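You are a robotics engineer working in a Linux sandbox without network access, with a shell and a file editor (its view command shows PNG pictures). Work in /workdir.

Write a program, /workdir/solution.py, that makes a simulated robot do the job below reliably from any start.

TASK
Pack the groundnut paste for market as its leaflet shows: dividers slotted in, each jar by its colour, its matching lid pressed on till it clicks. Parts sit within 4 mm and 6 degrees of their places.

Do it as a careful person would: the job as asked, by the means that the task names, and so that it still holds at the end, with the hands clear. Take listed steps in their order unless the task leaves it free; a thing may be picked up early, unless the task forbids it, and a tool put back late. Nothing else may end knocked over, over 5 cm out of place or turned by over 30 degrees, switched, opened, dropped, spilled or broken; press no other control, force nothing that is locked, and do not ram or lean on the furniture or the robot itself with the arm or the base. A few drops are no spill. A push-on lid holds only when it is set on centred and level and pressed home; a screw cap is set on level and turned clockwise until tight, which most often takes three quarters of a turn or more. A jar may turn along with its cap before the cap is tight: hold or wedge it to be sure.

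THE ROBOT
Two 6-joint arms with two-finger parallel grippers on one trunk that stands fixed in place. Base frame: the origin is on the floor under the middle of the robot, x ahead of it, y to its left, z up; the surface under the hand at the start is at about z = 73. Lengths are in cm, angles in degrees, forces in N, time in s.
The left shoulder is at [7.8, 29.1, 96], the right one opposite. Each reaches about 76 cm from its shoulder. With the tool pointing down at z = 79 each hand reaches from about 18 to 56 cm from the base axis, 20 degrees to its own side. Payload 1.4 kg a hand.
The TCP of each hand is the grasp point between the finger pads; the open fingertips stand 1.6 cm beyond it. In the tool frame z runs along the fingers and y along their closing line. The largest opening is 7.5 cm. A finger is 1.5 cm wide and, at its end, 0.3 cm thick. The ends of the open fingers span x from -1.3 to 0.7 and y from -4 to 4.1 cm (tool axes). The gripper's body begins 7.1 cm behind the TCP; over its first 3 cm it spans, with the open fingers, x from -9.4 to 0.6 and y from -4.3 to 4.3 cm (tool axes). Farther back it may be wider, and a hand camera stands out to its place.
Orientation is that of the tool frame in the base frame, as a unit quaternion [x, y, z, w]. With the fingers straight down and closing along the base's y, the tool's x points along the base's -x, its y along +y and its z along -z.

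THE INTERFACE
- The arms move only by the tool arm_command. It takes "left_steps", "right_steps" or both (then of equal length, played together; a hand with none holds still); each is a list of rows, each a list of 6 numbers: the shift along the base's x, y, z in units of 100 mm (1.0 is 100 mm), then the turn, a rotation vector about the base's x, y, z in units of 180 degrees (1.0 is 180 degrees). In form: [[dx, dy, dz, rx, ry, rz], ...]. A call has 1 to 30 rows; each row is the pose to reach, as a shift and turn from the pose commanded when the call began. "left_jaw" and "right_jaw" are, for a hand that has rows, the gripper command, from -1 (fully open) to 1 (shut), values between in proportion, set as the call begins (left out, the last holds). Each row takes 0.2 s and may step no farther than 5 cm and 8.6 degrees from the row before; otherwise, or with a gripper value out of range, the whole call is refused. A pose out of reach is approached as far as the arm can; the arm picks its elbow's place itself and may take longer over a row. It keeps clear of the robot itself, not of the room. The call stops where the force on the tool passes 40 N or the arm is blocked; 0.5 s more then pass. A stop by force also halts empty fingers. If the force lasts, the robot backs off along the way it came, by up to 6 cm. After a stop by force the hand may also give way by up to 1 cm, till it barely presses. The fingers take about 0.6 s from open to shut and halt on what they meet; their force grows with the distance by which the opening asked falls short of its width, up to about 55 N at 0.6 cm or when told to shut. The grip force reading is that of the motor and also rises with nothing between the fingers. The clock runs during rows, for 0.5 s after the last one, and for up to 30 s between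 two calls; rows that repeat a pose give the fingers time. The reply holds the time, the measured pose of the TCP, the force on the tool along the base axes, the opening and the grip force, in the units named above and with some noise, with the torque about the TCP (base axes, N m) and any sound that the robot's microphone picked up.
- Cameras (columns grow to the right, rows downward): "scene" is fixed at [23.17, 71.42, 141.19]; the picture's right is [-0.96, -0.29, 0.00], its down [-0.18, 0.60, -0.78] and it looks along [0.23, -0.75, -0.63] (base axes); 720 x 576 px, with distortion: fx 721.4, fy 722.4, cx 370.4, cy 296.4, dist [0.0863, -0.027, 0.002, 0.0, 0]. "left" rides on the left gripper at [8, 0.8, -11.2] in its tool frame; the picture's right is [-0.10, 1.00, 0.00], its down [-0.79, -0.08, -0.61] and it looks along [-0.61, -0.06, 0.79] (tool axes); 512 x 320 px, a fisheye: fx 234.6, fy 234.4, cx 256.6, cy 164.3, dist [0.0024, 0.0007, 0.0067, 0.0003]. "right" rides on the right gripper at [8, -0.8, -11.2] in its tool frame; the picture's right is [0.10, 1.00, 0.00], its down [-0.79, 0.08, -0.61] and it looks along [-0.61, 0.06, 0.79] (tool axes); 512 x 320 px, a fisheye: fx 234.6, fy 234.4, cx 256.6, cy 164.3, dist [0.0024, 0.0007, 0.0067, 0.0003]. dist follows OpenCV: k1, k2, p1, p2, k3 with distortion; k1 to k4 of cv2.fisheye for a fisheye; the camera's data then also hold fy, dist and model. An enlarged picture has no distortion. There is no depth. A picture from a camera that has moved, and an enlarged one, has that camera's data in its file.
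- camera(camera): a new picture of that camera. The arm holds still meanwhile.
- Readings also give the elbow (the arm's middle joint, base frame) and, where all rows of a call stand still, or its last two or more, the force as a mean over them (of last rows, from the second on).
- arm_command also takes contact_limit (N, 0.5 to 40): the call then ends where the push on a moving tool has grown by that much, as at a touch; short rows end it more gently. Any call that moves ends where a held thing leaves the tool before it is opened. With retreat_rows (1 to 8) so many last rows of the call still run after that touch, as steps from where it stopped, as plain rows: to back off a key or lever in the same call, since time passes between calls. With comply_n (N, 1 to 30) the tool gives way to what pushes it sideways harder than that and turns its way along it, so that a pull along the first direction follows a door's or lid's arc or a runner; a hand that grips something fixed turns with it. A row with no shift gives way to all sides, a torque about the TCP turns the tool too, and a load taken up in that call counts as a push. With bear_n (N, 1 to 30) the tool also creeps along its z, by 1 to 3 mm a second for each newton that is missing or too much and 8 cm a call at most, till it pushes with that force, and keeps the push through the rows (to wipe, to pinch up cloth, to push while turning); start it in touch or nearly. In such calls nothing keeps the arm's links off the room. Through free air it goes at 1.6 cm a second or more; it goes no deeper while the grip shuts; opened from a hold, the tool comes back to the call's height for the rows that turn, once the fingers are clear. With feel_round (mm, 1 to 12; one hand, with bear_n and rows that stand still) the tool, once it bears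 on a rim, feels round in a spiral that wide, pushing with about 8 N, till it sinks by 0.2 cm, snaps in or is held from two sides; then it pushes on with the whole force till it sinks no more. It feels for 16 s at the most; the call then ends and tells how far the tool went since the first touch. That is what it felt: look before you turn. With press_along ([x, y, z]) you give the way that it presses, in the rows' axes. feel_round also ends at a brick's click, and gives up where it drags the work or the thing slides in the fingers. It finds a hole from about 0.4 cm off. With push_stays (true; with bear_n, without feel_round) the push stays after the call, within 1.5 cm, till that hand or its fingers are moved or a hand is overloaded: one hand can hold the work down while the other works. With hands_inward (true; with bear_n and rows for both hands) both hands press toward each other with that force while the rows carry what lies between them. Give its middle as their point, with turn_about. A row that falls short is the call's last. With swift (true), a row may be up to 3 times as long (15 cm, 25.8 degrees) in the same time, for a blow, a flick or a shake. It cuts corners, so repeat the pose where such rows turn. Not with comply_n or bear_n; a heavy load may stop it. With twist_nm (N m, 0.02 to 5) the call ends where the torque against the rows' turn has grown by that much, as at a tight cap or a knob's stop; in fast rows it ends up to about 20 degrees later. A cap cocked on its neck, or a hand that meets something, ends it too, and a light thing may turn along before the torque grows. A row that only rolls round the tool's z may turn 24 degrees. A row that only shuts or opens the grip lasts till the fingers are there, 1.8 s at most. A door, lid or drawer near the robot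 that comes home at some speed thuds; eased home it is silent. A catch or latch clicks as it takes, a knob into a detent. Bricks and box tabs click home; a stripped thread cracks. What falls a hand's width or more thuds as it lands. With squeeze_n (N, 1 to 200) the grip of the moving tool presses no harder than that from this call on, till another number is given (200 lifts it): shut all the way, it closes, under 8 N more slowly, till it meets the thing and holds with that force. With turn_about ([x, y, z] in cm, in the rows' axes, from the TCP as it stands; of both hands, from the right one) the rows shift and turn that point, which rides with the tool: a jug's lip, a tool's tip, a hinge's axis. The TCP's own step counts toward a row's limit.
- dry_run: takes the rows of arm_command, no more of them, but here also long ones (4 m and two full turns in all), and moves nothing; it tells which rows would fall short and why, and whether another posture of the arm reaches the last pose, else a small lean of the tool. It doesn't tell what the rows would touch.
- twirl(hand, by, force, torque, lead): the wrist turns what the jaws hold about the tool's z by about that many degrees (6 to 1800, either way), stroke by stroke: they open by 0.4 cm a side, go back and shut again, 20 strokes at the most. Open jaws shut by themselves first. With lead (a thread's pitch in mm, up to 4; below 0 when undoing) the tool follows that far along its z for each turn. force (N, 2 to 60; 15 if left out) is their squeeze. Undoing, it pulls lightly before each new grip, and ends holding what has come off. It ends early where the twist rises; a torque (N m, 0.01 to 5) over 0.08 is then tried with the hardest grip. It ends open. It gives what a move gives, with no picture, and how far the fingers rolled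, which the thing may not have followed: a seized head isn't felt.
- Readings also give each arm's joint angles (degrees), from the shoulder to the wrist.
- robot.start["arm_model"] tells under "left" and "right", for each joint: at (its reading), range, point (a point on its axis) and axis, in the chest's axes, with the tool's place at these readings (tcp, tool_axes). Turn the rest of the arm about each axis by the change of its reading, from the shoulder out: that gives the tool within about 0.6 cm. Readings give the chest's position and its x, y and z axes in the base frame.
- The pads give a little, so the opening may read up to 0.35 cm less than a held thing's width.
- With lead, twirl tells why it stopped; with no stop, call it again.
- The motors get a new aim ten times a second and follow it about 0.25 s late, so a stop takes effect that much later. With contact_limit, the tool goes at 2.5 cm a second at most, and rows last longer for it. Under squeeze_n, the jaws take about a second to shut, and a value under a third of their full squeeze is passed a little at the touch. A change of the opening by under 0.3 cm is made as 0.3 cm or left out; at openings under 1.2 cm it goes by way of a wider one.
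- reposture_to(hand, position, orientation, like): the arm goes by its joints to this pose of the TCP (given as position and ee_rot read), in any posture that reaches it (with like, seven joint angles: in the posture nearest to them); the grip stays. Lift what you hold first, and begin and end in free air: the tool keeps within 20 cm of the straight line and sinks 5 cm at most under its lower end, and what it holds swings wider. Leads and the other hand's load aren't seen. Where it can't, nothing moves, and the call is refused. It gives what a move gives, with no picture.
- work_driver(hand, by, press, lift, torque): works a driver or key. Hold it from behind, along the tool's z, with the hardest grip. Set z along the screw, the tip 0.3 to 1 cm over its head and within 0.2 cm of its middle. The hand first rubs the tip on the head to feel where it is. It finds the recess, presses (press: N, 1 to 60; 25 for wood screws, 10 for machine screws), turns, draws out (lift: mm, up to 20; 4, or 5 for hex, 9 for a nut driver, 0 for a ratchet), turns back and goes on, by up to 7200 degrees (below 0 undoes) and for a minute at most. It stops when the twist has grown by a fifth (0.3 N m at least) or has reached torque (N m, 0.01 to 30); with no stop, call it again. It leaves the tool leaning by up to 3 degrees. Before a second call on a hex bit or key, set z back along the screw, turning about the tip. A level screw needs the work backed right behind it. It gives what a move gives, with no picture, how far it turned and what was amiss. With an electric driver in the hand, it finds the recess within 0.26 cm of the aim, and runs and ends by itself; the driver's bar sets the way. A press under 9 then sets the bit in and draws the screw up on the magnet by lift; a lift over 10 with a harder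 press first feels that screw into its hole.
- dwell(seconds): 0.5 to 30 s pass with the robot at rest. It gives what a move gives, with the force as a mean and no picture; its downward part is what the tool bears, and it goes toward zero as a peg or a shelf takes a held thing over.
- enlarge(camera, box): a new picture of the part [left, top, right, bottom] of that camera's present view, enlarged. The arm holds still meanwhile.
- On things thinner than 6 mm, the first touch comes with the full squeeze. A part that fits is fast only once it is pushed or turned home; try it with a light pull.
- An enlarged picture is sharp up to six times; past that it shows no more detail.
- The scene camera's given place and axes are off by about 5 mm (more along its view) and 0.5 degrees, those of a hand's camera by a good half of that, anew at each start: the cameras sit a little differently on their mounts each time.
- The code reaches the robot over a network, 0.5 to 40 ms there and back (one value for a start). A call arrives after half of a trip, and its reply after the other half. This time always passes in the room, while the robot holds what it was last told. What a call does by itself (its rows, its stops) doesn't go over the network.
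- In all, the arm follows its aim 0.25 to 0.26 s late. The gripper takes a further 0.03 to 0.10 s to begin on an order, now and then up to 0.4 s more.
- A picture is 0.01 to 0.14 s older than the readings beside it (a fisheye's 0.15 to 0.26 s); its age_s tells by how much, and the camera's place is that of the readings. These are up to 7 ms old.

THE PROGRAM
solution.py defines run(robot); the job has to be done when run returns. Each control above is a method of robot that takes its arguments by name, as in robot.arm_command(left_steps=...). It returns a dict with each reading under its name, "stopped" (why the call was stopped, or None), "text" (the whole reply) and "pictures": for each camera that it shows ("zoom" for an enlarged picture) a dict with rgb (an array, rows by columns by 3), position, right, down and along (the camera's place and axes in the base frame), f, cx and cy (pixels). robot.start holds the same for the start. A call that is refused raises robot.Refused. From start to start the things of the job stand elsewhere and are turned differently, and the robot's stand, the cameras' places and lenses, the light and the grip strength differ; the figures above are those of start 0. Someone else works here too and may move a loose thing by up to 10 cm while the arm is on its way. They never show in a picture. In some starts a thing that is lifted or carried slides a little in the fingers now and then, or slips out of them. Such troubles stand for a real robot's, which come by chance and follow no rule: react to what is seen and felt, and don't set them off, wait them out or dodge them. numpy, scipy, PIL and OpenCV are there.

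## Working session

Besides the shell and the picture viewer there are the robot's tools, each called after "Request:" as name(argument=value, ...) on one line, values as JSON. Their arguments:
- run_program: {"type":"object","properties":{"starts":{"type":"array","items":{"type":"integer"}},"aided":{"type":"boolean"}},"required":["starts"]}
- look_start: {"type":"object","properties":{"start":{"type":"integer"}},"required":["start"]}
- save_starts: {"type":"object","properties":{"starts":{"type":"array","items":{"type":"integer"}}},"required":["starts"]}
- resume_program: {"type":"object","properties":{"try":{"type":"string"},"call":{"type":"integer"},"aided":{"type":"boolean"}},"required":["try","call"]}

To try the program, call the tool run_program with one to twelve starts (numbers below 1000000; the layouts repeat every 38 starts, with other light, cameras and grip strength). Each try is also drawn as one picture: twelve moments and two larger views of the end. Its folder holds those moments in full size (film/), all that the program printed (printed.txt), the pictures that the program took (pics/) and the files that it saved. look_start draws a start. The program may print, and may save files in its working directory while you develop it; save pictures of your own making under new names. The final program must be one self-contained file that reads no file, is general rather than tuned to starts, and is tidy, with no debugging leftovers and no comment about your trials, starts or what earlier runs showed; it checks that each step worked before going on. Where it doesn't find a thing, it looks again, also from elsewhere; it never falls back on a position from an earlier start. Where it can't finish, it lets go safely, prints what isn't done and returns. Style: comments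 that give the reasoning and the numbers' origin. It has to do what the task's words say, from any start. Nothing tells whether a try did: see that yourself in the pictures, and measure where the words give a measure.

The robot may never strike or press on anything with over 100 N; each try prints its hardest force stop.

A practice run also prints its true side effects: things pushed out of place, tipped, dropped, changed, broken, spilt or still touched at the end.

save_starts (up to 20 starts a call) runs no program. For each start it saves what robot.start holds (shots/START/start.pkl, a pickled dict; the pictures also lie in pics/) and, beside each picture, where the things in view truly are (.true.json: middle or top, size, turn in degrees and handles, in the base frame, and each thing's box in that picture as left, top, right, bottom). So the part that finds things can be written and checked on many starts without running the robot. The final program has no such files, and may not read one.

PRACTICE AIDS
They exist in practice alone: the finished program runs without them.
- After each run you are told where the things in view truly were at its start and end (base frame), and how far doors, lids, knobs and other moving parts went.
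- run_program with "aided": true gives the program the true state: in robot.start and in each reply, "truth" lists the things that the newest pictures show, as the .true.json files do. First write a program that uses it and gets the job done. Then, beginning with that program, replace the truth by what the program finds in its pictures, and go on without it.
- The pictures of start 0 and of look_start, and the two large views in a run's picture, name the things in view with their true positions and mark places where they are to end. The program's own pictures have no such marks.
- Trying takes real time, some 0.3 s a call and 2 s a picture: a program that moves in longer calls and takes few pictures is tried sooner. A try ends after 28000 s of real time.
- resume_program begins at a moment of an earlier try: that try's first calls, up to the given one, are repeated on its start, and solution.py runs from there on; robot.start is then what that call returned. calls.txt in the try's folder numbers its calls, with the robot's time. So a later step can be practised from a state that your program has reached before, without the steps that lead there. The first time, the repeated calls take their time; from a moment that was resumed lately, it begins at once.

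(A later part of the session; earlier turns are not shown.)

```bash
cd /workdir/dev; ls; wc -l src/*.py; cat mk.sh; cat dbg.py | head -80
```

```text
ab.py
c1.py
c2.py
c3.py
cal1.pkl
cal1.py
cal2.py
cal3.py
cam0.py
d1.py
dbg.py
dbg_old.py
drift.py
drop2.py
dry.py
dv.sh
e0.py
e1.py
e10.py
e11.py
e12.py
e13.py
e2.py
e20.pkl
e20.py
e21.py
e22.py
e23.pkl
e23.py
e24.py
e25.py
e3.py
e4.py
e5.py
e6.py
e7.py
e8.py
e9.py
ed.py
ex_base.py
ex_kin.py
fg1.py
fits.pkl
fs.py
geo1.py
geo2.py
ins.py
jl.py
jumps.py
k1.py
kin0.py
kin1.py
lg.py
lib.py
mk.sh
o1
o2
off.py
old_skills.py
ov.py
p.py
p1.py
r1.pkl
r2.pkl
r2.py
r3.py
r4.py
r5.py
r6.py
r7.py
r8.py
reach.out
reach.py
reach2.py
res.sh
rk.py
sc.py
sh.py
sm.py
src
src_bak1
src_bak10
src_bak11
src_bak2
src_bak3
src_bak4
src_bak5
src_bak6
src_bak7
src_bak8
src_bak9
sv0.py
sv1.py
sv2.py
sv3.py
sv3b.py
sv4.py
sv5.py
t1.py
t2.py
t3.py
t4.py
t5.py
t6.py
t7.py
t8.py
t_22.py
t_37.py
t_al.py
t_cr.py
t_dr.py
t_ed.py
t_edge.py
t_f.py
t_g.py
t_g2.py
t_g3.py
t_gl.py
t_hd.py
t_in.py
t_lf.py
t_q.py
t_sc.py
t_sl.py
t_st.py
t_su.py
top.py
top2.py
util.py
v
x_ab.py
x_e.py
x_e2.py
x_f.py
x_res.py
    22 src/00_head.py
   214 src/10_geom.py
   136 src/20_shapes.py
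   262 src/30_vision.py
   118 src/35_search.py
   246 src/40_arm.py
   197 src/50_world.py
   207 src/60_plan.py
   297 src/70_survey.py
   442 src/80_skills.py
   306 src/85_fetch.py
    99 src/87_upset.py
   178 src/90_job.py
  2724 total
#!/bin/bash
cd /workdir/dev; cat src/*.py "$@" > ../solution.py; python3 -m py_compile ../solution.py

# ---- development only
np.set_printoptions(precision=2,suppress=True,linewidth=200)
import pickle,sys,time,traceback,re
_N=[0];_LOG=[];_B=[];_OUT=open('log.txt','w');_T0=time.time()
def _overlay(view,bodies,others):
    im=np.clip(view.rgb[:,:,::-1],0,255).astype('uint8').copy()
    o=Outline(view,bodies,others)
    if len(o.points):
        px,n,l,_=o.linearise(np.eye(4),np.zeros(3))
        for p,nn,ll,c in zip(px,n,l,o.coloured):
            t=np.array([-nn[1],nn[0]])*min(ll*.15,2)
            cv2.line(im,tuple(((p-t)*16).astype(int)),tuple(((p+t)*16).astype(int)),(0,255,0) if c else (255,255,0),1,16,4)
    return im
def log(*a): print(*a,file=_OUT,flush=True)
_print=print
def print(*a,**k):
    _print(*a,**k)
    if 'file' not in k: _print('PRINT',*a,file=_OUT,flush=True)
def note(*a):
    if len(a)>1 and isinstance(a[1],Fit):
        f=a[1]
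        if a[0].startswith('find'): return
        _N[0]+=1
        log(f'    [{_N[0]}] {a[0]} score {f.score:.2f} n {f.count} z {norm(f.z):.1f}',f.spread@f.z)
        im=_overlay(f.views[-1],[(f.motion@T,s) for T,s in f.bodies],f.others)
        cv2.putText(im,f'{_N[0]} {a[0]} {f.score:.2f}',(3,14),0,.5,(0,255,0),1)
        cv2.imwrite(f'f{_N[0]:04d}.jpg',im,[1,80])
    elif a[0]=='calibrated': log('calibrated',a[1].name,a[1].offsets,a[2].state[12:],'mount',(inv(a[1].given_mount)@a[1].mount)[:3,3])
    elif a[0]=='map':
        log('map',' '.join(f'{t}({t.T[0,3]:.0f},{t.T[1,3]:.0f})' for t in a[1].things));snap(a[1])
    elif a[0]=='inspect':
        b=a[1];L=_truth();C=[flat(*t['centre'][:2],t['foot_top_z'][0],t['yaw']) for t in L if 'crate' in t['name']];o=''
        for t in b.packed():
            if t.kind in ROUND:
                o+=f" {t.kind[0]}{(misfit(t,b.crate.T@t.seat)[0]*10).round().astype(int)}"
                if C: o+=str(min((apply(inv(C[0]@t.seat),q['centre'])[:2]*10 for q in L if 'paste jar' in q['name']),key=norm).round().astype(int))
        log('INSPECT',re.sub(r'\[ ','[',re.sub(' +',' ',o)))
    elif a[0]=='places': _B[1:]=[a]
    elif a[0]=='trouble':
        tb=traceback.extract_tb(a[1].__traceback__);log('TROUBLE',a[1],[(x.name,x.lineno) for x in tb][-4:],'call',_B[0].robot.n)
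    elif a[0]=='   misfit': log(' ',*a,_true_misfit(sys._getframe(1).f_locals['self']),_B[0].robot.n)
    elif a[0]=='PLAN': log(*a,'call',_B[0].robot.n);snap(_B[0])
    else: log(' ',*a)
_locate=locate
def locate(*a):
    try: return _locate(*a)
    finally: log('  places',_B[-1][1],' '.join(f'{w:.1f}{n}({p[0]:.0f},{p[1]:.0f})' for w,n,p in _B[-1][2][:5]))
_play=Arm.play
def _p(self,path,opening=None,**o):
    try:_play(self,path,opening,**o)
    finally:
        r=self.reply;t=r['text']
        _LOG.append((self.side,self.rest.copy(),self.joints.copy(),r[self.name+'_wrist_force'],r[self.name+'_ft_torque'],r['clock'],len(path),bool(self.held)))
        snd=[l for l in t.split('\n') if 'heard' in l.lower()]
        if snd or r['stopped']: log('  SOUND/STOP',snd,r['stopped'],r['clock'],'call',self.robot.n)
Arm.play=_p
class Proxy:
    def __init__(s,r): s.r=r;s.n=0;s.start=r.start;s.Refused=r.Refused;s.truth=None
    def __getattr__(s,k):
        f=getattr(s.r,k)
        def g(**a):
            s.n+=1;r=f(**a);s.truth=r.get('truth') or s.truth;return r
        return g
_init=Bench.__init__
def _i(self,robot): _init(self,robot);_B[:1]=[self]
Bench.__init__=_i
def snap(b,prefix='s',**extra):
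    T=b.things;ix=lambda t:None if t is None else T.index(t)
    seats=[s for st in STEPS for s in st[2]]
    d=dict(n=b.robot.n,state=b.state,cov=b.cov,zone=b.zone,home=b.home,fixes=[t.fixes for t in T],things=[(t.kind,t.T,t.colour,ix(t.carrier),next((i for i,s in enumerate(seats) if s is t.seat),None)) for t in T],
      arms=[(a.rest,a.unsure,a.mount,a.given_mount,ix(a.held),a.grip,a.hold and (a.hold.kind,a.hold.tilt,a.hold.along,a.hold.heading)) for a in b.arms])
    pickle.dump(dict(d,**extra),open(f'{prefix}{b.robot.n}.pkl','wb'))
def unsnap(robot,path):
    d=pickle.load(open(path,'rb'));st=robot.start;seats=[s for x in STEPS for s in x[2]]
    pic=dict(position=(0,0,0),right=(1,0,0),down=(0,1,0),along=(0,0,1),f=1,cx=0,cy=0,rgb=np.zeros((4,4,3)))
    robot.start=dict(st,pictures=dict(left=pic,right=pic));b=Bench(robot);b.state[:]=d['state'];b.cov=d['cov'];b.zone=d['zone'];robot.n=d["n"]
    b.things=[Thing(k,T,c) for k,T,c,_,_ in d['things']];b.crate=b.all('crate')[0]
    b.home=d['home'][0] if isinstance(d['home'],list) else d['home']
    for t,n in zip(b.things,d.get('fixes',[])): t.fixes=n
```

```bash
cd /workdir/dev; cat src/00_head.py src/10_geom.py src/20_shapes.py
```

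```text
"""Pack a market crate of groundnut paste as its leaflet shows.

The order is the leaflet's: the long divider, the two short ones, the red jars
along the red wall, the yellow jars along the yellow wall, the red lids, the
yellow lids.

The slots leave 1 mm of play, while the hands truly lie up to 1 cm and 6 degrees
from their readings. So the scene camera only gives a rough map, and every grasp
and every setting down is steered by the hand's own camera, which sees the held
part and its place in one picture. Lengths are in cm and angles in degrees.
"""
import contextlib
import functools
import copy
import itertools

import cv2
import numpy as np
from scipy.optimize import linear_sum_assignment
from scipy.spatial import ConvexHull
from scipy.spatial.transform import Rotation


# ---------------------------------------------------------------------------
# Rigid poses, as 4 x 4 matrices
# ---------------------------------------------------------------------------

UP = np.array([0.0, 0.0, 1.0])
inv, norm = np.linalg.inv, np.linalg.norm


def sin(angle):
    return np.sin(np.radians(angle))


def cos(angle):
    return np.cos(np.radians(angle))


def wrap(angle):
    return (angle + 180.0) % 360.0 - 180.0


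def bearing(v):
    return np.degrees(np.arctan2(v[1], v[0]))


def toward(angle):
    return np.array([cos(angle), sin(angle), 0.0])


def unit(v):
    return v / np.maximum(norm(v, axis=-1, keepdims=True), 1e-9)


def turn(axis, angle):
    """Rotation matrix about the x, y or z axis (0, 1 or 2)."""
    i, j = (axis + 1) % 3, (axis + 2) % 3
    R = np.eye(3)
    R[i, i] = R[j, j] = cos(angle)
    R[j, i] = sin(angle)
    R[i, j] = -R[j, i]
    return R


def rotation(vector):
    return Rotation.from_rotvec(vector, degrees=True).as_matrix()


def rotvec(R):
    return Rotation.from_matrix(R).as_rotvec(degrees=True)


def pose(p=(0, 0, 0), R=np.eye(3)):
    T = np.eye(4)
    T[:3, :3], T[:3, 3] = R, p
    return T


def flat(x, y, z, yaw=0.0):
    return pose((x, y, z), turn(2, yaw))


def apply(T, points):
    return np.asarray(points, float) @ T[:3, :3].T + T[:3, 3]


def shifted(T, shift):
    return pose(shift) @ T


def raised(T, height):
    return shifted(T, UP * height)


def yaw_of(T):
    return bearing(T[:3, 0])


def tilt_of(T):
    return np.degrees(np.arccos(np.clip(T[2, 2], -1, 1)))


def twist(v, pivot):
    """The motion that turns by v[:3] about the pivot and shifts by v[3:]."""
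    R = rotation(v[:3])
    return pose(pivot + v[3:] - R @ pivot, R)


def between(A, B, t):
    R = rotation(t * rotvec(B[:3, :3] @ A[:3, :3].T)) @ A[:3, :3]
    return pose(A[:3, 3] + t * (B[:3, 3] - A[:3, 3]), R)


def gap(A, B):
    """Distance and angle between two poses."""
    return norm(B[:3, 3] - A[:3, 3]), norm(rotvec(B[:3, :3] @ A[:3, :3].T))


def quarter_turns(R):
    """The nearest rotation by whole right angles about z."""
    return turn(2, 90 * round(bearing(R[:, 0]) / 90))


def righting(axis):
    """The smallest rotation that sets this axis upright."""
    about = np.cross(axis, UP)
    return rotation(unit(about) * np.degrees(np.arctan2(norm(about), axis[2])))


# ---------------------------------------------------------------------------
# Solids: each can be hit by rays and can list points along its edges
# ---------------------------------------------------------------------------

EDGE_STEP = 0.45


class Block:
    """A convex solid with flat faces, whose edges are rounded by `bevel`.

    With a `seam` of 1 or -1 its top or bottom face joins another block without a visible edge.
    """

    def __init__(self, corners, stuff, bevel=0.0, seam=0):
        self.corners = np.array(corners, float)
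        self.stuff = self.top = stuff
        self.planes = np.unique(ConvexHull(self.corners).equations.round(6), axis=0)
        on = abs(self.corners @ self.planes[:, :3].T + self.planes[:, 3]) < 1e-4
        rows = []
        for a, b in itertools.combinations(range(len(self.corners)), 2):
            faces = self.planes[on[a] & on[b], :3]
            if len(faces) == 2 and faces[0] @ faces[1] < 0.9 and (faces[:, 2] * seam).max() < 0.9:
                span = self.corners[b] - self.corners[a]
                n = round(norm(span) / EDGE_STEP)
                # Only the short edges across a board tell where it ends, so they count threefold.
                spots = (np.arange(n) + 0.5) / n if n > 1 else (0.28, 0.5, 0.72)
                rows += [(self.corners[a] + span * spot, unit(span), *faces, np.full(3, bevel)) for spot in spots]
        self._edges = np.array(rows).transpose(1, 0, 2)

    def edges(self, eye):
        """Points, tangents, the normals of the two faces that meet there, and the rounding."""
        return self._edges

    def hit(self, eye, rays):
        """Distance along each ray to the solid (inf for a miss), and the normal there."""
        slope = rays @ self.planes[:, :3].T
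        slope[abs(slope) < 1e-9] = 1e-9
        t = -(self.planes[:, :3] @ eye + self.planes[:, 3]) / slope
        entries = np.where(slope < 0, t, -np.inf)
        enter, leave = entries.max(1), np.where(slope > 0, t, np.inf).min(1)
        return np.where((enter < leave) & (enter > 0), enter, np.inf), self.planes[entries.argmax(1), :3]

    def distance(self, points):
        return (points @ self.planes[:, :3].T + self.planes[:, 3]).max(1)


def box(xs, ys, zs, stuff, bevel=0.0, seam=0):
    return Block(list(itertools.product(xs, ys, zs)), stuff, bevel, seam)


class Drum:
    """An upright cylinder round the z axis."""

    def __init__(self, radius, zs, stuff, top=None, bevel=(0.0, 0.0)):
        self.radius, self.zs, self.stuff, self.top, self.bevel = radius, zs, stuff, top or stuff, bevel
        self.corners = np.array(list(itertools.product((-radius, radius), (-radius, radius), zs)))

    def edges(self, eye):
        around = np.array([toward(a) for a in np.arange(0, 360, 9)])
        rows = [(self.radius * n + z * UP, np.cross(UP, n), n, sign * UP, np.full(3, bevel))
                for z, sign, bevel in zip(self.zs, (-1, 1), self.bevel) for n in around]
        if norm(eye[:2]) > self.radius:
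            half = np.degrees(np.arccos(self.radius / norm(eye[:2])))
            count = round((self.zs[1] - self.zs[0]) / EDGE_STEP)
            for n in (toward(bearing(eye) + half), toward(bearing(eye) - half)):
                for i in range(count):
                    z = self.zs[0] + (self.zs[1] - self.zs[0]) * (i + 0.5) / count
                    rows.append((self.radius * n + z * UP, UP, n, n, np.zeros(3)))
        return np.array(rows).transpose(1, 0, 2)

    def hit(self, eye, rays):
        a = np.maximum((rays[:, :2] ** 2).sum(1), 1e-12)
        b = rays[:, :2] @ eye[:2]
        square = b * b - a * (eye[:2] @ eye[:2] - self.radius ** 2)
        root = np.sqrt(np.maximum(square, 0))
        climb = np.where(abs(rays[:, 2]) < 1e-9, 1e-9, rays[:, 2])
        caps = (np.array(self.zs)[:, None] - eye[2]) / climb
        side, cap = (-b - root) / a, caps.min(0)
        enter, leave = np.maximum(side, cap), np.minimum((-b + root) / a, caps.max(0))
        normal = np.where((cap > side)[:, None], -np.sign(climb)[:, None] * UP,
                          unit((eye + rays * side[:, None]) * [1, 1, 0]))
        return np.where((square > 0) & (enter < leave) & (enter > 0), enter, np.inf), normal

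    def distance(self, points):
        return np.maximum(norm(points[:, :2], axis=1) - self.radius,
                          np.maximum(self.zs[0] - points[:, 2], points[:, 2] - self.zs[1]))


class Placed:
    """A solid in another pose, all in the stuff of its side."""

    def __init__(self, T, solid):
        self.T, self.solid, self.corners = T, solid, apply(T, solid.corners)
        self.stuff = self.top = solid.stuff

    def edges(self, eye):
        points, *directions, bevel = self.solid.edges(apply(inv(self.T), eye))
        return apply(self.T, points), *(direction @ self.T[:3, :3].T for direction in directions), bevel

    def hit(self, eye, rays):
        far, normal = self.solid.hit(apply(inv(self.T), eye), rays @ self.T[:3, :3])
        return far, normal @ self.T[:3, :3].T

    def distance(self, points):
        return self.solid.distance(apply(inv(self.T), points))


# ---------------------------------------------------------------------------
# The things of the job. Their sizes were measured in enlarged pictures.
# ---------------------------------------------------------------------------

TABLE = 73.0
# The crate: x runs along it, y toward its red wall, z up from the table.
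CRATE_X, CRATE_Y, RIM = 10.7, 7.4, 4.6
WALL, LINER, FLOOR, SLOT = 0.6, 0.5, 0.8, 0.8
CROSS_X = 3.3           # the short dividers' slots lie this far from the middle
CELL_X, CELL_Y = 6.6, 3.3
# Dividers: x runs along them, z up from their lower edge.
LONG, SHORT, BOARD, BOARD_H = 20.0, 13.4, 0.6, 3.6
LENGTH = {"long": LONG, "short": SHORT}
RACK_PITCH, RACK_FLOOR = 4.2, 0.8
JAR_R, JAR_H, NECK_R, FOIL_R, SHOULDER, LABEL = 2.7, 6.2, 2.35, 2.17, 4.95, (1.3, 4.55)
LID_R, LID_H = 2.7, 1.6
# A fallen jar: x runs toward its mouth, z up from what it lies on. This is the jar's own frame in that one.
LYING = pose((-JAR_H / 2, 0, JAR_R), turn(1, 90))
ON_ITS_HEAD = pose((0, 0, JAR_H), turn(1, 180))
LID_SEAT = 5.0          # a lid that is home has its lower edge at the jar's shoulder
# The leaflet is an A3 sheet that leans back by 30 degrees; x runs away from the robot.
LEAFLET_Y, LEAFLET_BACK, LEAFLET_H = 21.0, 15.0, 26.0
# The arms stand on a slab; dry runs gave its front and its top, and how wide a berth a shoulder needs.
SLAB_X, SLAB_Z, SHOULDER_R = 16.7, 84.7, 7.0

# Each stuff's colour as log(R/G) and log(G/B): these hardly change with the
# light, and only the difference between two stuffs is ever used.
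STUFFS = {
    "table": (0.28, 0.10), "wood": (0.30, 0.35), "pale": (0.20, 0.30), "red": (1.15, -0.15),
    "yellow": (0.25, 1.45), "gloss": (0.2, 1.1), "paste": (0.48, 0.75), "foil": (0.0, -0.15), "dark": (0.0, -0.15),
    "paper": (0.0, -0.1), "hidden": (0.0, 0.0),
}
STUFF_ID = {name: i for i, name in enumerate(STUFFS)}
CHROMA = np.array(list(STUFFS.values()))


def crate_shape():
    x, y, zs = CRATE_X - WALL, CRATE_Y - WALL, (FLOOR, RIM)
    parts = [box((-CRATE_X, CRATE_X), (-CRATE_Y, CRATE_Y), (0, FLOOR), "wood", 0.05)]
    for s, paint in ((1, "red"), (-1, "yellow")):
        parts.append(box((-CRATE_X, CRATE_X), (s * y, s * CRATE_Y), zs, paint, 0.05))
        parts.append(box((s * x, s * CRATE_X), (-y, y), zs, "wood", 0.05))
        for xs in ((-x, -CROSS_X - SLOT / 2), (-CROSS_X + SLOT / 2, CROSS_X - SLOT / 2), (CROSS_X + SLOT / 2, x)):
            parts.append(box(xs, (s * (y - LINER), s * y), zs, "wood", 0.1))
        for ys in ((LINER - y, -SLOT / 2), (SLOT / 2, y - LINER)):
            parts.append(box((s * (x - LINER), s * x), ys, zs, "wood", 0.1))
    return parts


def divider_shape(length, stuff="pale"):
    """The long one is notched twice from above, a short one once from below."""
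    ys, half, end = (-BOARD / 2, BOARD / 2), BOARD_H / 2, length / 2
    notches, whole, cut, side = ((-CROSS_X, CROSS_X), (0, half), (half, BOARD_H), 1) if length == LONG else \
        ((0,), (half, BOARD_H), (0, half), -1)
    stops = [-end] + [x + s * SLOT / 2 for x in notches for s in (-1, 1)] + [end]
    teeth = [box(xs, ys, cut, stuff, seam=-side) for xs in zip(stops[::2], stops[1::2])]
    return [box((-end, end), ys, whole, stuff, seam=side)] + teeth


def jar_shape(colour):
    return [Drum(JAR_R, (0, LABEL[0]), "paste", bevel=(0.15, 0)), Drum(JAR_R, LABEL, colour),
            Drum(JAR_R, (LABEL[1], SHOULDER), "paste", bevel=(0, 0.2)),
            Drum(NECK_R, (SHOULDER, JAR_H - 0.01), "paste", bevel=(0, 0.2)),
            Drum(FOIL_R, (JAR_H - 0.01, JAR_H), "paste", "foil")]


def lid_shape(colour):
    return [Drum(LID_R, (0, LID_H), colour, "gloss" if colour == "yellow" else colour, bevel=(0.05, 0.1))]


def capped_shape(colour):
    return jar_shape(colour)[:3] + [Drum(LID_R, (LID_SEAT, LID_SEAT + LID_H), colour, bevel=(0.05, 0.1))]


def rack_shape():
    rails = [box((-5, 5), (k * RACK_PITCH + s * 0.4, k * RACK_PITCH + s * 0.9), (RACK_FLOOR, 1.8), "table")
             for k in (-1, 0, 1) for s in (-1, 1)]
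    return [box((-5, 5), (-5.5, 5.5), (0, RACK_FLOOR), "table")] + rails


CRATE = crate_shape()
SLAB_MASK = box((0, SLAB_X + 0.6), (-60, 60), (TABLE, SLAB_Z), "hidden")
LEAFLET = [Block([(x, s * LEAFLET_Y, z) for x, z in ((0, 0), (LEAFLET_BACK, 0), (LEAFLET_BACK, LEAFLET_H))
                  for s in (-1, 1)], "paper")]
SHAPES = {"crate": lambda _: CRATE, "leaflet": lambda _: LEAFLET, "rack": lambda _: rack_shape(),
          "long": lambda _: divider_shape(LONG), "short": lambda _: divider_shape(SHORT),
          "jar": jar_shape, "lid": lid_shape, "capped": capped_shape,
          # The foil of a lying jar mirrors the brown table.
          "fallen": lambda colour: [Placed(LYING, solid) for solid in jar_shape(colour)[:4]],
          "inverted": lambda colour: [Placed(ON_ITS_HEAD, solid) for solid in jar_shape(colour)[:4]],
          # Only for planning: a piece of the crate's wall, and the room that all jars will take up.
          "wall": lambda _: [], "load": lambda _: []}
ROUND = ("jar", "lid", "capped", "inverted")
UPSET = ("fallen", "inverted")
# Plainer solids, for keeping clear of things.
HULLS = {
    "crate": [box((-CRATE_X, CRATE_X), (-CRATE_Y, CRATE_Y), (0, FLOOR), "wood")]
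    + [box((-CRATE_X, CRATE_X), (s * CRATE_Y, s * (CRATE_Y - WALL - LINER)), (0, RIM), "wood") for s in (-1, 1)]
    + [box((s * CRATE_X, s * (CRATE_X - WALL - LINER)), (-CRATE_Y, CRATE_Y), (0, RIM), "wood") for s in (-1, 1)],
    "leaflet": LEAFLET,
    "rack": [box((-5, 5), (-5.5, 5.5), (0, 1.8), "wood")],
    "long": [box((-LONG / 2, LONG / 2), (-BOARD / 2, BOARD / 2), (0, BOARD_H), "pale")],
    "short": [box((-SHORT / 2, SHORT / 2), (-BOARD / 2, BOARD / 2), (0, BOARD_H), "pale")],
    "jar": [Drum(JAR_R, (0, JAR_H), "paste")],
    "fallen": [Placed(LYING, Drum(JAR_R, (0, JAR_H), "paste"))],
    "inverted": [Drum(JAR_R, (0, JAR_H), "paste")],
    "lid": [Drum(LID_R, (0, LID_H), "paste")],
    "capped": [Drum(JAR_R, (0, LID_SEAT + LID_H), "paste")],
    "wall": [box((-1, 1), (-0.5, 0.5), (0, RIM), "wood")],
    "load": [box((-CELL_X - JAR_R, CELL_X + JAR_R), (-CELL_Y - JAR_R, CELL_Y + JAR_R), (0, FLOOR + LID_SEAT + LID_H), "paste")],
}


def finger_shape(side, stuff, grow=0.0):
    """A finger in tool axes with its pad on the plane y = 0, as a tip and a root.

    Each level gives z, the far end of the finger along x, and its thickness. A mask
    is grown all round, except for the gap through which a divider's far end shows.
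    """
    levels = [(1.55, -0.4, 0.25, -1), (-1.3, -3.1, 0.8, 0), (-5.3, -8.0, 2.4, 2.7), (-6.4, -9.2, 2.4, 2.7)]
    rings = [[(x, side * y, z + (grow if z > 0 else 0)) for x in (0.65 + grow, back - grow) for y in (inner * grow, thick + grow)]
             for z, back, thick, inner in levels]
    return [Block(rings[0] + rings[1], stuff), Block(rings[1] + rings[2] + rings[3], stuff)]


PINCH = (0.0, 0.0, 0.8)     # where the pads meet what they hold
FINGERS = {side: finger_shape(side, "dark") for side in (-1, 1)}
FINGER_MASKS = {side: finger_shape(side, "hidden", 0.15) for side in (-1, 1)}
PALM_MASK = [box((-9.4, 0.9), (-6.4, 6.4), (-25, -6.0), "hidden")]


def hand_mask(tool, opening):
    """The bodies by which a hand hides things from its own camera."""
    return [(tool, PALM_MASK)] + [(tool @ pose((0, s * opening / 2, 0)), FINGER_MASKS[s]) for s in (-1, 1)]
```

```bash
cd /workdir/dev; cat src/30_vision.py src/35_search.py
```

```text
# ---------------------------------------------------------------------------
# Fitting solids to pictures
# ---------------------------------------------------------------------------

class View:
    """A picture with its camera's pose (x right, y down, z along)."""

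    def __init__(self, picture):
        axes = np.array([picture["right"], picture["down"], picture["along"]], float).T
        self.T = pose(picture["position"], Rotation.from_matrix(axes).as_matrix())
        self.f = np.array([picture["f"], picture.get("fy", picture["f"])], float)
        self.centre = np.array([picture["cx"], picture["cy"]], float)
        self.dist, self.model = picture.get("dist"), picture.get("model")
        self.rgb = cv2.GaussianBlur(np.asarray(picture["rgb"], np.float32), (0, 0), 0.7)
        self.size = np.array(self.rgb.shape[1::-1])
        # Of a hand's camera: the arm's joint readings, and the bodies of the hand.
        self.joints, self.hand = None, []

    def project(self, points):
        """Pixels of points of the base frame; those behind the camera land far outside."""
        Y = apply(inv(self.T), points)
        xy = Y[..., :2] / np.maximum(Y[..., 2:], 0.05)
        r2 = np.minimum((xy ** 2).sum(-1, keepdims=True), 400)
        if self.model == "fisheye":
            angle = np.arctan(np.sqrt(r2))
            xy = unit(xy) * angle * (1 + sum(k * angle ** (2 * i + 2) for i, k in enumerate(self.dist)))
        elif self.dist is not None:
            k1, k2, p1, p2, k3 = self.dist
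            r2, x, y = np.minimum(r2, 1), xy[..., :1], xy[..., 1:]
            xy = xy * (1 + k1 * r2 + k2 * r2 ** 2 + k3 * r2 ** 3) + np.concatenate(
                [2 * p1 * x * y + p2 * (r2 + 2 * x * x), p1 * (r2 + 2 * y * y) + 2 * p2 * x * y], -1)
        return np.where(Y[..., 2:] > 0.5, xy * self.f + self.centre, -1e4)

    def carried(self, tool, bodies):
        """This view in the frame of the tool that took it, with the bodies that then stood round."""
        view = copy.copy(self)
        view.T, view.hand = inv(tool) @ self.T, [(inv(tool) @ T, solids) for T, solids in self.hand + bodies]
        return view

    def inside(self, pixels, margin=0):
        return ((pixels >= margin) & (pixels <= self.size - 1 - margin)).all(-1)


def sample(image, pixels):
    """The image's values at an array of pixels (any shape, x and y last)."""
    flat_pixels = pixels.reshape(-1, 2).astype(np.float32)
    # cv2.remap takes maps of under 32767 rows and columns, so they are folded.
    padded = np.zeros((-(-len(flat_pixels) // 1024) * 1024, 2), np.float32)
    padded[:len(flat_pixels)] = flat_pixels
    values = cv2.remap(image, padded.reshape(-1, 1024, 2), None, cv2.INTER_LINEAR, borderMode=cv2.BORDER_REPLICATE)
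    return values.reshape(len(padded), -1)[:len(flat_pixels)].reshape(pixels.shape[:-1] + image.shape[2:])


def features(rgb):
    """Log brightness and the two log colour ratios; the 8 calms the grain of dark pixels."""
    r, g, b = np.moveaxis(np.log(rgb + 8.0), -1, 0)
    return np.stack([(r + g) / 2, r - g, g - b], -1)


def cast(scene, eye, rays):
    """What each ray meets first in a scene of (pose, solids): distance, stuff, normal, index of the body."""
    far = np.full(len(rays), np.inf)
    stuff, normal, body = np.zeros(len(rays), int), np.tile(UP, (len(rays), 1)), np.full(len(rays), -1)
    for index, (T, solids) in enumerate(scene):
        local_eye, local_rays = apply(inv(T), eye), rays @ T[:3, :3]
        for solid in solids:
            t, n = solid.hit(local_eye, local_rays)
            nearer = t < far
            if nearer.any():
                far[nearer], normal[nearer], body[nearer] = t[nearer], n[nearer] @ T[:3, :3].T, index
                stuff[nearer] = np.where(n[nearer, 2] > 0.9, STUFF_ID[solid.top], STUFF_ID[solid.stuff])
    return far, stuff, normal, body


class Outline:
    """The edges of some bodies that a view should show, and the change of colour across each."""

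    def __init__(self, view, bodies, others):
        eye = view.T[:3, 3]
        points, tangents, outward = [], [], []
        for T, solids in bodies:
            local_eye = apply(inv(T), eye)
            for solid in solids:
                X, t, n1, n2, bevel = solid.edges(local_eye)
                sight = unit(X - local_eye)
                front1, front2 = (n1 * sight).sum(1) < 1e-3, (n2 * sight).sum(1) < 1e-3
                # A rounded edge shows where the line of sight grazes it or, seen
                # from the front, in the middle of its rounding.
                out = unit(np.cross(sight, t))
                out *= np.sign((out * (n1 + n2)).sum(1))[:, None]
                out = np.where((front1 & front2)[:, None], unit(n1 + n2), out)
                X, corner = X + bevel * (out - n1 - n2), X + 0.02 * (n1 + n2)
                points.append(apply(T, X[front1 | front2]))
                tangents.append(t[front1 | front2] @ T[:3, :3].T)
                outward.append(apply(T, corner[front1 | front2]))
        X, t, corner = np.vstack(points), np.vstack(tangents), np.vstack(outward)
        scene = list(bodies) + list(others) + view.hand
        keep = np.flatnonzero(view.inside(view.project(X), 4))
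        keep = keep[cast(scene, eye, unit(corner[keep] - eye))[0] > norm(corner[keep] - eye, axis=1) - 0.2]
        # Coinciding edges of touching solids count once.
        keep = keep[np.unique(np.round(np.c_[X[keep] / 0.12, abs(t[keep]) * 2]), axis=0, return_index=True)[1]]
        X, t = X[keep], t[keep]
        depth = norm(X - eye, axis=1)
        across = np.cross(unit(X - eye), t)
        slant = norm(across, axis=1)
        aside = unit(across) * np.maximum(0.09, 1.5 * depth / view.f[0])[:, None]
        (far_a, stuff_a, normal_a, body_a), (far_b, stuff_b, normal_b, body_b) = (
            cast(scene, eye, unit(X + s * aside - eye)) for s in (-1, 1))
        own = ((body_a >= 0) & (body_a < len(bodies))) | ((body_b >= 0) & (body_b < len(bodies)))
        with np.errstate(invalid="ignore"):
            differs = (stuff_a != stuff_b) | ((normal_a * normal_b).sum(1) < 0.6) | (abs(far_a - far_b) > 1.5)
        keep = (own & differs & (np.minimum(far_a, far_b) > depth - 2.0) & (slant > 0.2)
                & (stuff_a != STUFF_ID["hidden"]) & (stuff_b != STUFF_ID["hidden"]))
        self.view, self.points, self.tangents, self.aside = view, X[keep], t[keep], aside[keep]
        self.step = CHROMA[stuff_b[keep]] - CHROMA[stuff_a[keep]]
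        self.coloured = norm(self.step, axis=1) > 0.4
        # Bare wood is brighter than the table and the fingers; elsewhere the sign is unknown.
        light = [np.isin(s[keep], (STUFF_ID["pale"], STUFF_ID["wood"])) for s in (stuff_a, stuff_b)]
        pale_top = [(s[keep] == STUFF_ID["pale"]) & (n[keep, 2] > 0.8) for s, n in ((stuff_a, normal_a), (stuff_b, normal_b))]
        dark = [s[keep] == STUFF_ID["dark"] for s in (stuff_a, stuff_b)]
        # A yellow lid's top loses its colour where it mirrors the lamp, but is then far brighter than the table.
        shiny = [(s[keep] == STUFF_ID["gloss"]) & (other[keep] == STUFF_ID["table"]) for s, other in ((stuff_a, stuff_b), (stuff_b, stuff_a))]
        self.shiny = shiny[0] | shiny[1]
        self.sign = np.sign((pale_top[1] | shiny[1]) * 1.0 - (pale_top[0] | shiny[0]) + (light[1] & dark[0]) - (light[0] & dark[1]))

    def linearise(self, motion, pivot):
        """Pixels, edge normals, edge lengths and the pixels' change with a further twist."""
        X = apply(motion, self.points)
        pixels = self.view.project(X)
        along = self.view.project(X + self.tangents @ motion[:3, :3].T * 0.05) - pixels
        normals = unit(along[:, ::-1] * [-1, 1])
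        normals *= np.sign(((self.view.project(X + self.aside) - pixels) * normals).sum(1))[:, None]
        change = np.stack([(self.view.project(apply(twist(e * 0.01, pivot), X)) - pixels) / 0.01 for e in np.eye(6)], -1)
        return pixels, normals, norm(along, axis=1) * EDGE_STEP / 0.05, change

    def match(self, jump):
        """How well a jump of features (..., edges, 3) suits each edge, from 0 to 1."""
        size = np.maximum((self.step ** 2).sum(1), 1e-6)
        by_colour = np.clip((jump[..., 1:] * self.step).sum(-1) / size / 0.5, 0, 1)
        contrast = np.where(self.sign == 0, norm(jump, axis=-1), jump[..., 0] * self.sign)
        by_light = np.clip(contrast / 0.3, 0, 1) * np.where(self.sign == 0, 0.4, 0.7)
        return np.where(self.coloured, np.maximum(by_colour, by_light * self.shiny), by_light)

    def peaks(self, pixels, normals, lengths, reach):
        """The four best steps of colour across each edge within reach: offsets (px) and weights."""
        offsets = np.arange(-reach - 3, reach + 4)
        along = normals[:, ::-1] * [-1, 1] * np.minimum(lengths, 14)[:, None]
        grid = (pixels[:, None, None] + offsets[:, None, None] * normals[:, None, None]
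                + np.linspace(-0.4, 0.4, 5)[:, None] * along[:, None, None])
        profile = sample(self.view.rgb, grid).mean(2)
        slope = norm(profile[:, 2:] - profile[:, :-2], axis=-1)[:, 1:-1]
        before, here, after = slope[:, :-2], slope[:, 1:-1], slope[:, 2:]
        tone = features(profile)
        weight = self.match((tone[:, 5:-1] - tone[:, 1:-5]).transpose(1, 0, 2)).T
        weight = weight * ((here >= before) & (here > after)) * self.view.inside(grid[:, 3:-3, 2], 2)
        exact = offsets[3:-3] + np.clip(0.5 * (after - before) / np.maximum(2 * here - before - after, 1e-6), -0.5, 0.5)
        best = np.argsort(-weight, 1)[:, :4]
        return np.take_along_axis(exact, best, 1), np.take_along_axis(weight, best, 1)


class Fit:
    """Finds the common motion of some bodies that lays their edges on those in the views.

    The motion is a twist about the pivot. `spread` (6 x k) holds its independent
    standard deviations as columns, so a fit can be tied to a plane or an axis.
    `others` are bodies that stay put and only hide things or lie behind them.
    """

    def __init__(self, views, bodies, others, pivot, spread, seed=0):
        self.views, self.bodies, self.others, self.pivot, self.spread = views, bodies, others, pivot, spread
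        self.z = np.zeros(spread.shape[1])      # the motion, in units of the spread's columns
        self.cov = np.eye(len(self.z))
        self.score, self.count = 0.0, 0         # the share and the number of the edge pieces that were found
        self._search(np.random.default_rng(seed))
        for reach in (7, 4):
            self._refine(reach)

    @property
    def motion(self):
        return twist(self.spread @ self.z, self.pivot)

    def _outlines(self):
        moved = [(self.motion @ T, solids) for T, solids in self.bodies]
        return [o for o in (Outline(view, moved, self.others) for view in self.views) if len(o.points)]

    def _linearise(self, outline):
        pixels, normals, lengths, change = outline.linearise(np.eye(4), self.pivot + (self.spread @ self.z)[3:])
        return pixels, normals, lengths, change @ self.spread

    def _search(self, rng):
        """Cross-entropy search: draw motions, keep the best, and look at ever finer detail."""
        root = np.eye(len(self.z)) * 1.3
        tones = {id(view): features(view.rgb) for view in self.views}
        for stage in range(9):
            if stage % 3 == 0:
                start = self.z
                found = [(o, *self._linearise(o)) for o in self._outlines()]
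            if not found:
                return
            draws = self.z + rng.standard_normal((400, len(self.z))) @ root.T
            draws[0] = self.z
            total, edges = np.zeros(len(draws)), 0
            for outline, pixels, normals, _, change in found:
                scatter = np.median(norm(np.einsum("ni,nij->nj", normals, change) @ root, axis=1))
                width = float(np.clip(scatter * 0.35, 1.5, 7))
                tone = cv2.GaussianBlur(tones[id(outline.view)], (0, 0), width * 0.6)
                at = pixels + (change @ (draws - start).T).transpose(2, 0, 1)
                jump = sample(tone, at + width * normals) - sample(tone, at - width * normals)
                total += (outline.match(jump) * outline.view.inside(at)).sum(1)
                edges += len(pixels)
            total = total / edges - 0.002 * (draws ** 2).sum(1)
            best = draws[np.argsort(-total)[:30]]
            self.z = best[:12].mean(0)
            root = np.linalg.cholesky(0.8 * np.atleast_2d(np.cov(best.T)) + 0.2 * root @ root.T)

    def _refine(self, reach):
        """Least squares on the nearest suitable steps of colour, with a window that narrows."""
        rows, offsets, weights, ideal = [], [], [], []
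        for outline in self._outlines():
            pixels, normals, lengths, change = self._linearise(outline)
            offset, weight = outline.peaks(pixels, normals, lengths, reach)
            rows.append(np.einsum("ni,nij->nj", normals, change))
            offsets.append(offset)
            weights.append(weight)
            ideal.append(np.where(outline.coloured, 1.0, np.where(outline.sign == 0, 0.4, 0.7)))
        if not rows:
            self.score, self.count = 0.0, 0
            return
        J, offset, weight, ideal = np.vstack(rows), np.vstack(offsets), np.vstack(weights), np.concatenate(ideal)
        step = np.zeros(len(self.z))
        for window in np.geomspace(reach / 2, 0.9, 8):
            miss = offset - (J @ step)[:, None]
            share = weight * np.exp(-0.5 * (miss / window) ** 2)
            trust = share.max(1) * share.sum(1) / (share.sum(1) + 0.05) / max(window, 1.2) ** 2
            target = (share * offset).sum(1) / np.maximum(share.sum(1), 1e-9)
            info = J.T @ (J * trust[:, None]) + np.eye(len(self.z))
            step = np.linalg.solve(info, J.T @ (trust * target) - self.z)
        self.z, self.cov = self.z + step, inv(info)
        found = (weight * (abs(offset - (J @ step)[:, None]) < 1.6)).max(1)
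        self.score, self.count = found.sum() / (ideal.sum() + 2), int((found > 0.2).sum())


def spread(turns, shifts):
    """Independent deviations about and along the base's axes, as columns; zeros are left out."""
    columns = np.diag(np.r_[np.broadcast_to(turns, 3), np.broadcast_to(shifts, 3)].astype(float))
    return columns[:, columns.any(0)]


def best_fit(views, bodies, others, pivot, spreads, enough):
    """Fits within ever wider spreads until the score is enough. Gives the best fit and its spread's index.

    Too narrow a spread may lay the edges on neighbouring ones, which shows as a
    middling score or as a motion of many standard deviations.
    """
    ranked = []
    for index, columns in enumerate(spreads):
        fit = Fit(views, bodies, others, pivot, columns, index)
        ranked.append((fit.score - 0.004 * max(0, fit.z @ fit.z - 9) - 0.02 * index, fit, index))
        if ranked[-1][0] > enough:
            break
    return max(ranked, key=lambda entry: entry[0])[1:]


# ---------------------------------------------------------------------------
# Searching the whole bench for likely places, which a fit then has to confirm
# ---------------------------------------------------------------------------

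GRID = 0.4
# All of the table that an arm can reach, and a little more.
GROUND = np.dstack(np.meshgrid(np.arange(10, 90, GRID), np.arange(-52, 52, GRID), [TABLE], indexing="ij"))


def strip(first, last, y):
    return [(x, y) for x in np.arange(first, last + 0.01, GRID)]


def rings(*radii):
    return [radius * toward(a)[:2] for radius in radii for a in range(0, 360, 15)]


def signs(thing, *load):
    """What a thing looks like from above: (look, height, spots, the share of them that must look so)."""
    kind, colour = thing.kind, thing.colour
    if kind in ("lid", "capped"):
        return [(colour, thing.height, rings(0.8, 1.6, 2.3), 1.0), ("not " + colour, thing.height, rings(3.3), 0.7)]
    if kind == "jar":
        # Rays to the plane of the label's lower edge cross the label on the near side only.
        return [("grey", JAR_H, rings(0.7, 1.3, 1.8), 1.0), ("not grey", JAR_H, rings(2.7), 1.0),
                (colour, LABEL[0] + 0.3, rings(1.7, 2.4), 0.3)]
    if kind == "inverted":
        return [("pale", JAR_H, rings(0.7, 1.4, 2.1), 1.0), ("not pale", JAR_H, rings(3.4), 0.7),
                ("not grey", JAR_H, rings(0.7, 1.4), 1.0), (colour, JAR_H - LABEL[1] + 0.3, rings(1.7, 2.4), 0.3)]
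    if kind == "fallen":
        # Its lettered label, between the paste at both ends, seems to lie a little over its axis.
        top, across = thing.T[2, 3] - TABLE + JAR_R + 1, np.linspace(-1.6, 1.6, 5)
        return [(colour, top, [spot for y in across for spot in strip(-1.2, 1.2, y)], 0.8),
                ("not " + colour, top, [(x, y / 2) for x in (-2.8, 2.8) for y in across], 0.9)]
    if kind == "crate":
        x, y, tops = CRATE_X - 0.5, CRATE_Y - WALL / 2, {}
        for jar in (member for member in load if member.kind in ("jar", "capped")):
            look = ("grey" if jar.kind == "jar" else jar.colour, FLOOR + jar.height)
            tops.setdefault(look, []).extend(np.add(rings(0.7, 1.6), jar.seat[:2, 3]))
        # Jars hide part of the walls and spread their colours round them, but show by their own tops.
        if tops:
            return [(*look, spots, 0.9) for look, spots in tops.items()] + [
                (colour, RIM - 0.5, strip(-x, x, side * y), 0.7) for colour, side in (("near red", 1), ("near yellow", -1))]
        return [("near red", RIM, strip(-x, x, y), 1.0), ("near yellow", RIM, strip(-x, x, -y), 1.0),
                ("not near red", RIM, strip(-x - 4, -x - 2, y) + strip(x + 2, x + 4, y) + strip(-x, x, y - 3), 1.0),
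                ("not near yellow", RIM, strip(-x, x, 3 - y) + strip(-x, x, -y - 5), 1.0)]
    if kind == "leaflet":
        edge = [(0, y) for y in np.arange(-LEAFLET_Y, LEAFLET_Y, GRID)]
        beyond = [(0.6, s * (LEAFLET_Y + y)) for s in (-1, 1) for y in (0.8, 1.2, 1.6)]
        return [("paper", 0.3, np.add(edge, (0.6, 0)), 1.0), ("not paper", 0, np.add(edge, (-0.6, 0)), 1.0),
                ("not paper", 0.3, beyond, 1.0)]
    # A rack shows by the top edges of the dividers in it.
    top, edges, beside = RACK_FLOOR + BOARD_H, [], []
    for divider in load:
        half, y = LENGTH[divider.kind] / 2 - 0.3, (inv(thing.T) @ divider.T)[1, 3]
        edges.append(("near pale", top, strip(-half, half, y), 1.0))
        beside += strip(-half, half, y + 1.4) + strip(-half, half, y - 1.4)
        edges.append(("not pale", top, [(s * (half + x), y) for s in (-1, 1) for x in (1.5, 3.0)], 0.7))
    return edges + [("not pale", top, beside, 0.45)]


class Overview:
    """Lays a view onto level planes and slides the signs of a thing over them."""

    def __init__(self, view):
        self.view = view
        # Colours are judged against the table's, which takes out the light and the camera's cast.
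        tone, pixels = features(view.rgb), view.project(GROUND[30:140:3, 40:220:3])
        ground = sample(tone, pixels[view.inside(pixels)])
        ground = ground[ground[:, 1] > 0.1]
        light, red, yellow = np.moveaxis(tone - (np.median(ground, 0) if len(ground) else 0), -1, 0)

        def over(value, low, high):
            return np.clip((value - low) / (high - low), 0, 1).astype(np.float32)

        # The limits lie halfway between the colours measured on the table and on each stuff.
        grey = over(-red, 0.07, 0.17) * over(-yellow, 0.03, 0.15)
        # In the robot's shadow a board is still a thin line that is lighter than what lies beside it.
        lighter = np.maximum(light, cv2.morphologyEx(light, cv2.MORPH_TOPHAT, np.ones((9, 9))) * 1.2)
        self.looks = {"red": over(red, 0.2, 0.4) * over(-yellow, -0.4, -0.2), "yellow": over(yellow, 0.35, 0.6),
                      "grey": grey, "paper": grey * over(light, 0.3, 0.6),
                      "pale": over(lighter, 0.3, 0.55) * over(yellow, -0.15, -0.05) * over(-yellow, -0.7, -0.5)}

    def layer(self, look, height):
        pixels = self.view.project(GROUND + height * UP)
        words = look.split()
        layer = sample(self.looks[words[-1]], pixels) * self.view.inside(pixels)
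        if "near" in words:
            layer = cv2.dilate(layer, np.ones((3, 3)))
        return 1 - layer if "not" in words else layer

    def propose(self, family):
        """The likeliest poses of the first of these things, best first, as (likeness, pose)."""
        kind = family[0].kind
        groups = [(self.layer(look, height), np.array(spots), share) for look, height, spots, share in signs(*family)]
        yaws = {"leaflet": range(-8, 9), "fallen": range(0, 180, 10)}.get(kind, (0,) if kind in ROUND else range(-180, 180, 4))
        best, best_yaw = np.zeros(GROUND.shape[:2], np.float32), np.zeros(GROUND.shape[:2])
        for yaw in yaws:
            likeness = 1.0
            for layer, spots, share in groups:
                cells = np.rint(spots @ turn(2, yaw)[:2, :2].T / GRID).astype(int)
                reach = abs(cells).max()
                kernel = np.zeros((2 * reach + 1,) * 2, np.float32)
                np.add.at(kernel, tuple((cells + reach).T), 1 / len(cells))
                likeness = likeness * np.minimum(cv2.filter2D(layer, -1, kernel, borderType=cv2.BORDER_CONSTANT) / share, 1)
            best_yaw[likeness > best] = yaw
            best = np.maximum(best, likeness)
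        found = []
        while len(found) < 6 and best.max() > 0.25:
            spot = GROUND.reshape(-1, 3)[best.argmax()]
            away = norm(GROUND - spot, axis=-1)
            # The middle of a flat peak.
            peak = GROUND[(away < 1.5) & (best > 0.95 * best.max())].mean(0)
            found.append((best.max(), flat(*peak[:2], family[0].T[2, 3], best_yaw.flat[best.argmax()])))
            best[away < 3.5] = 0
        return found
```

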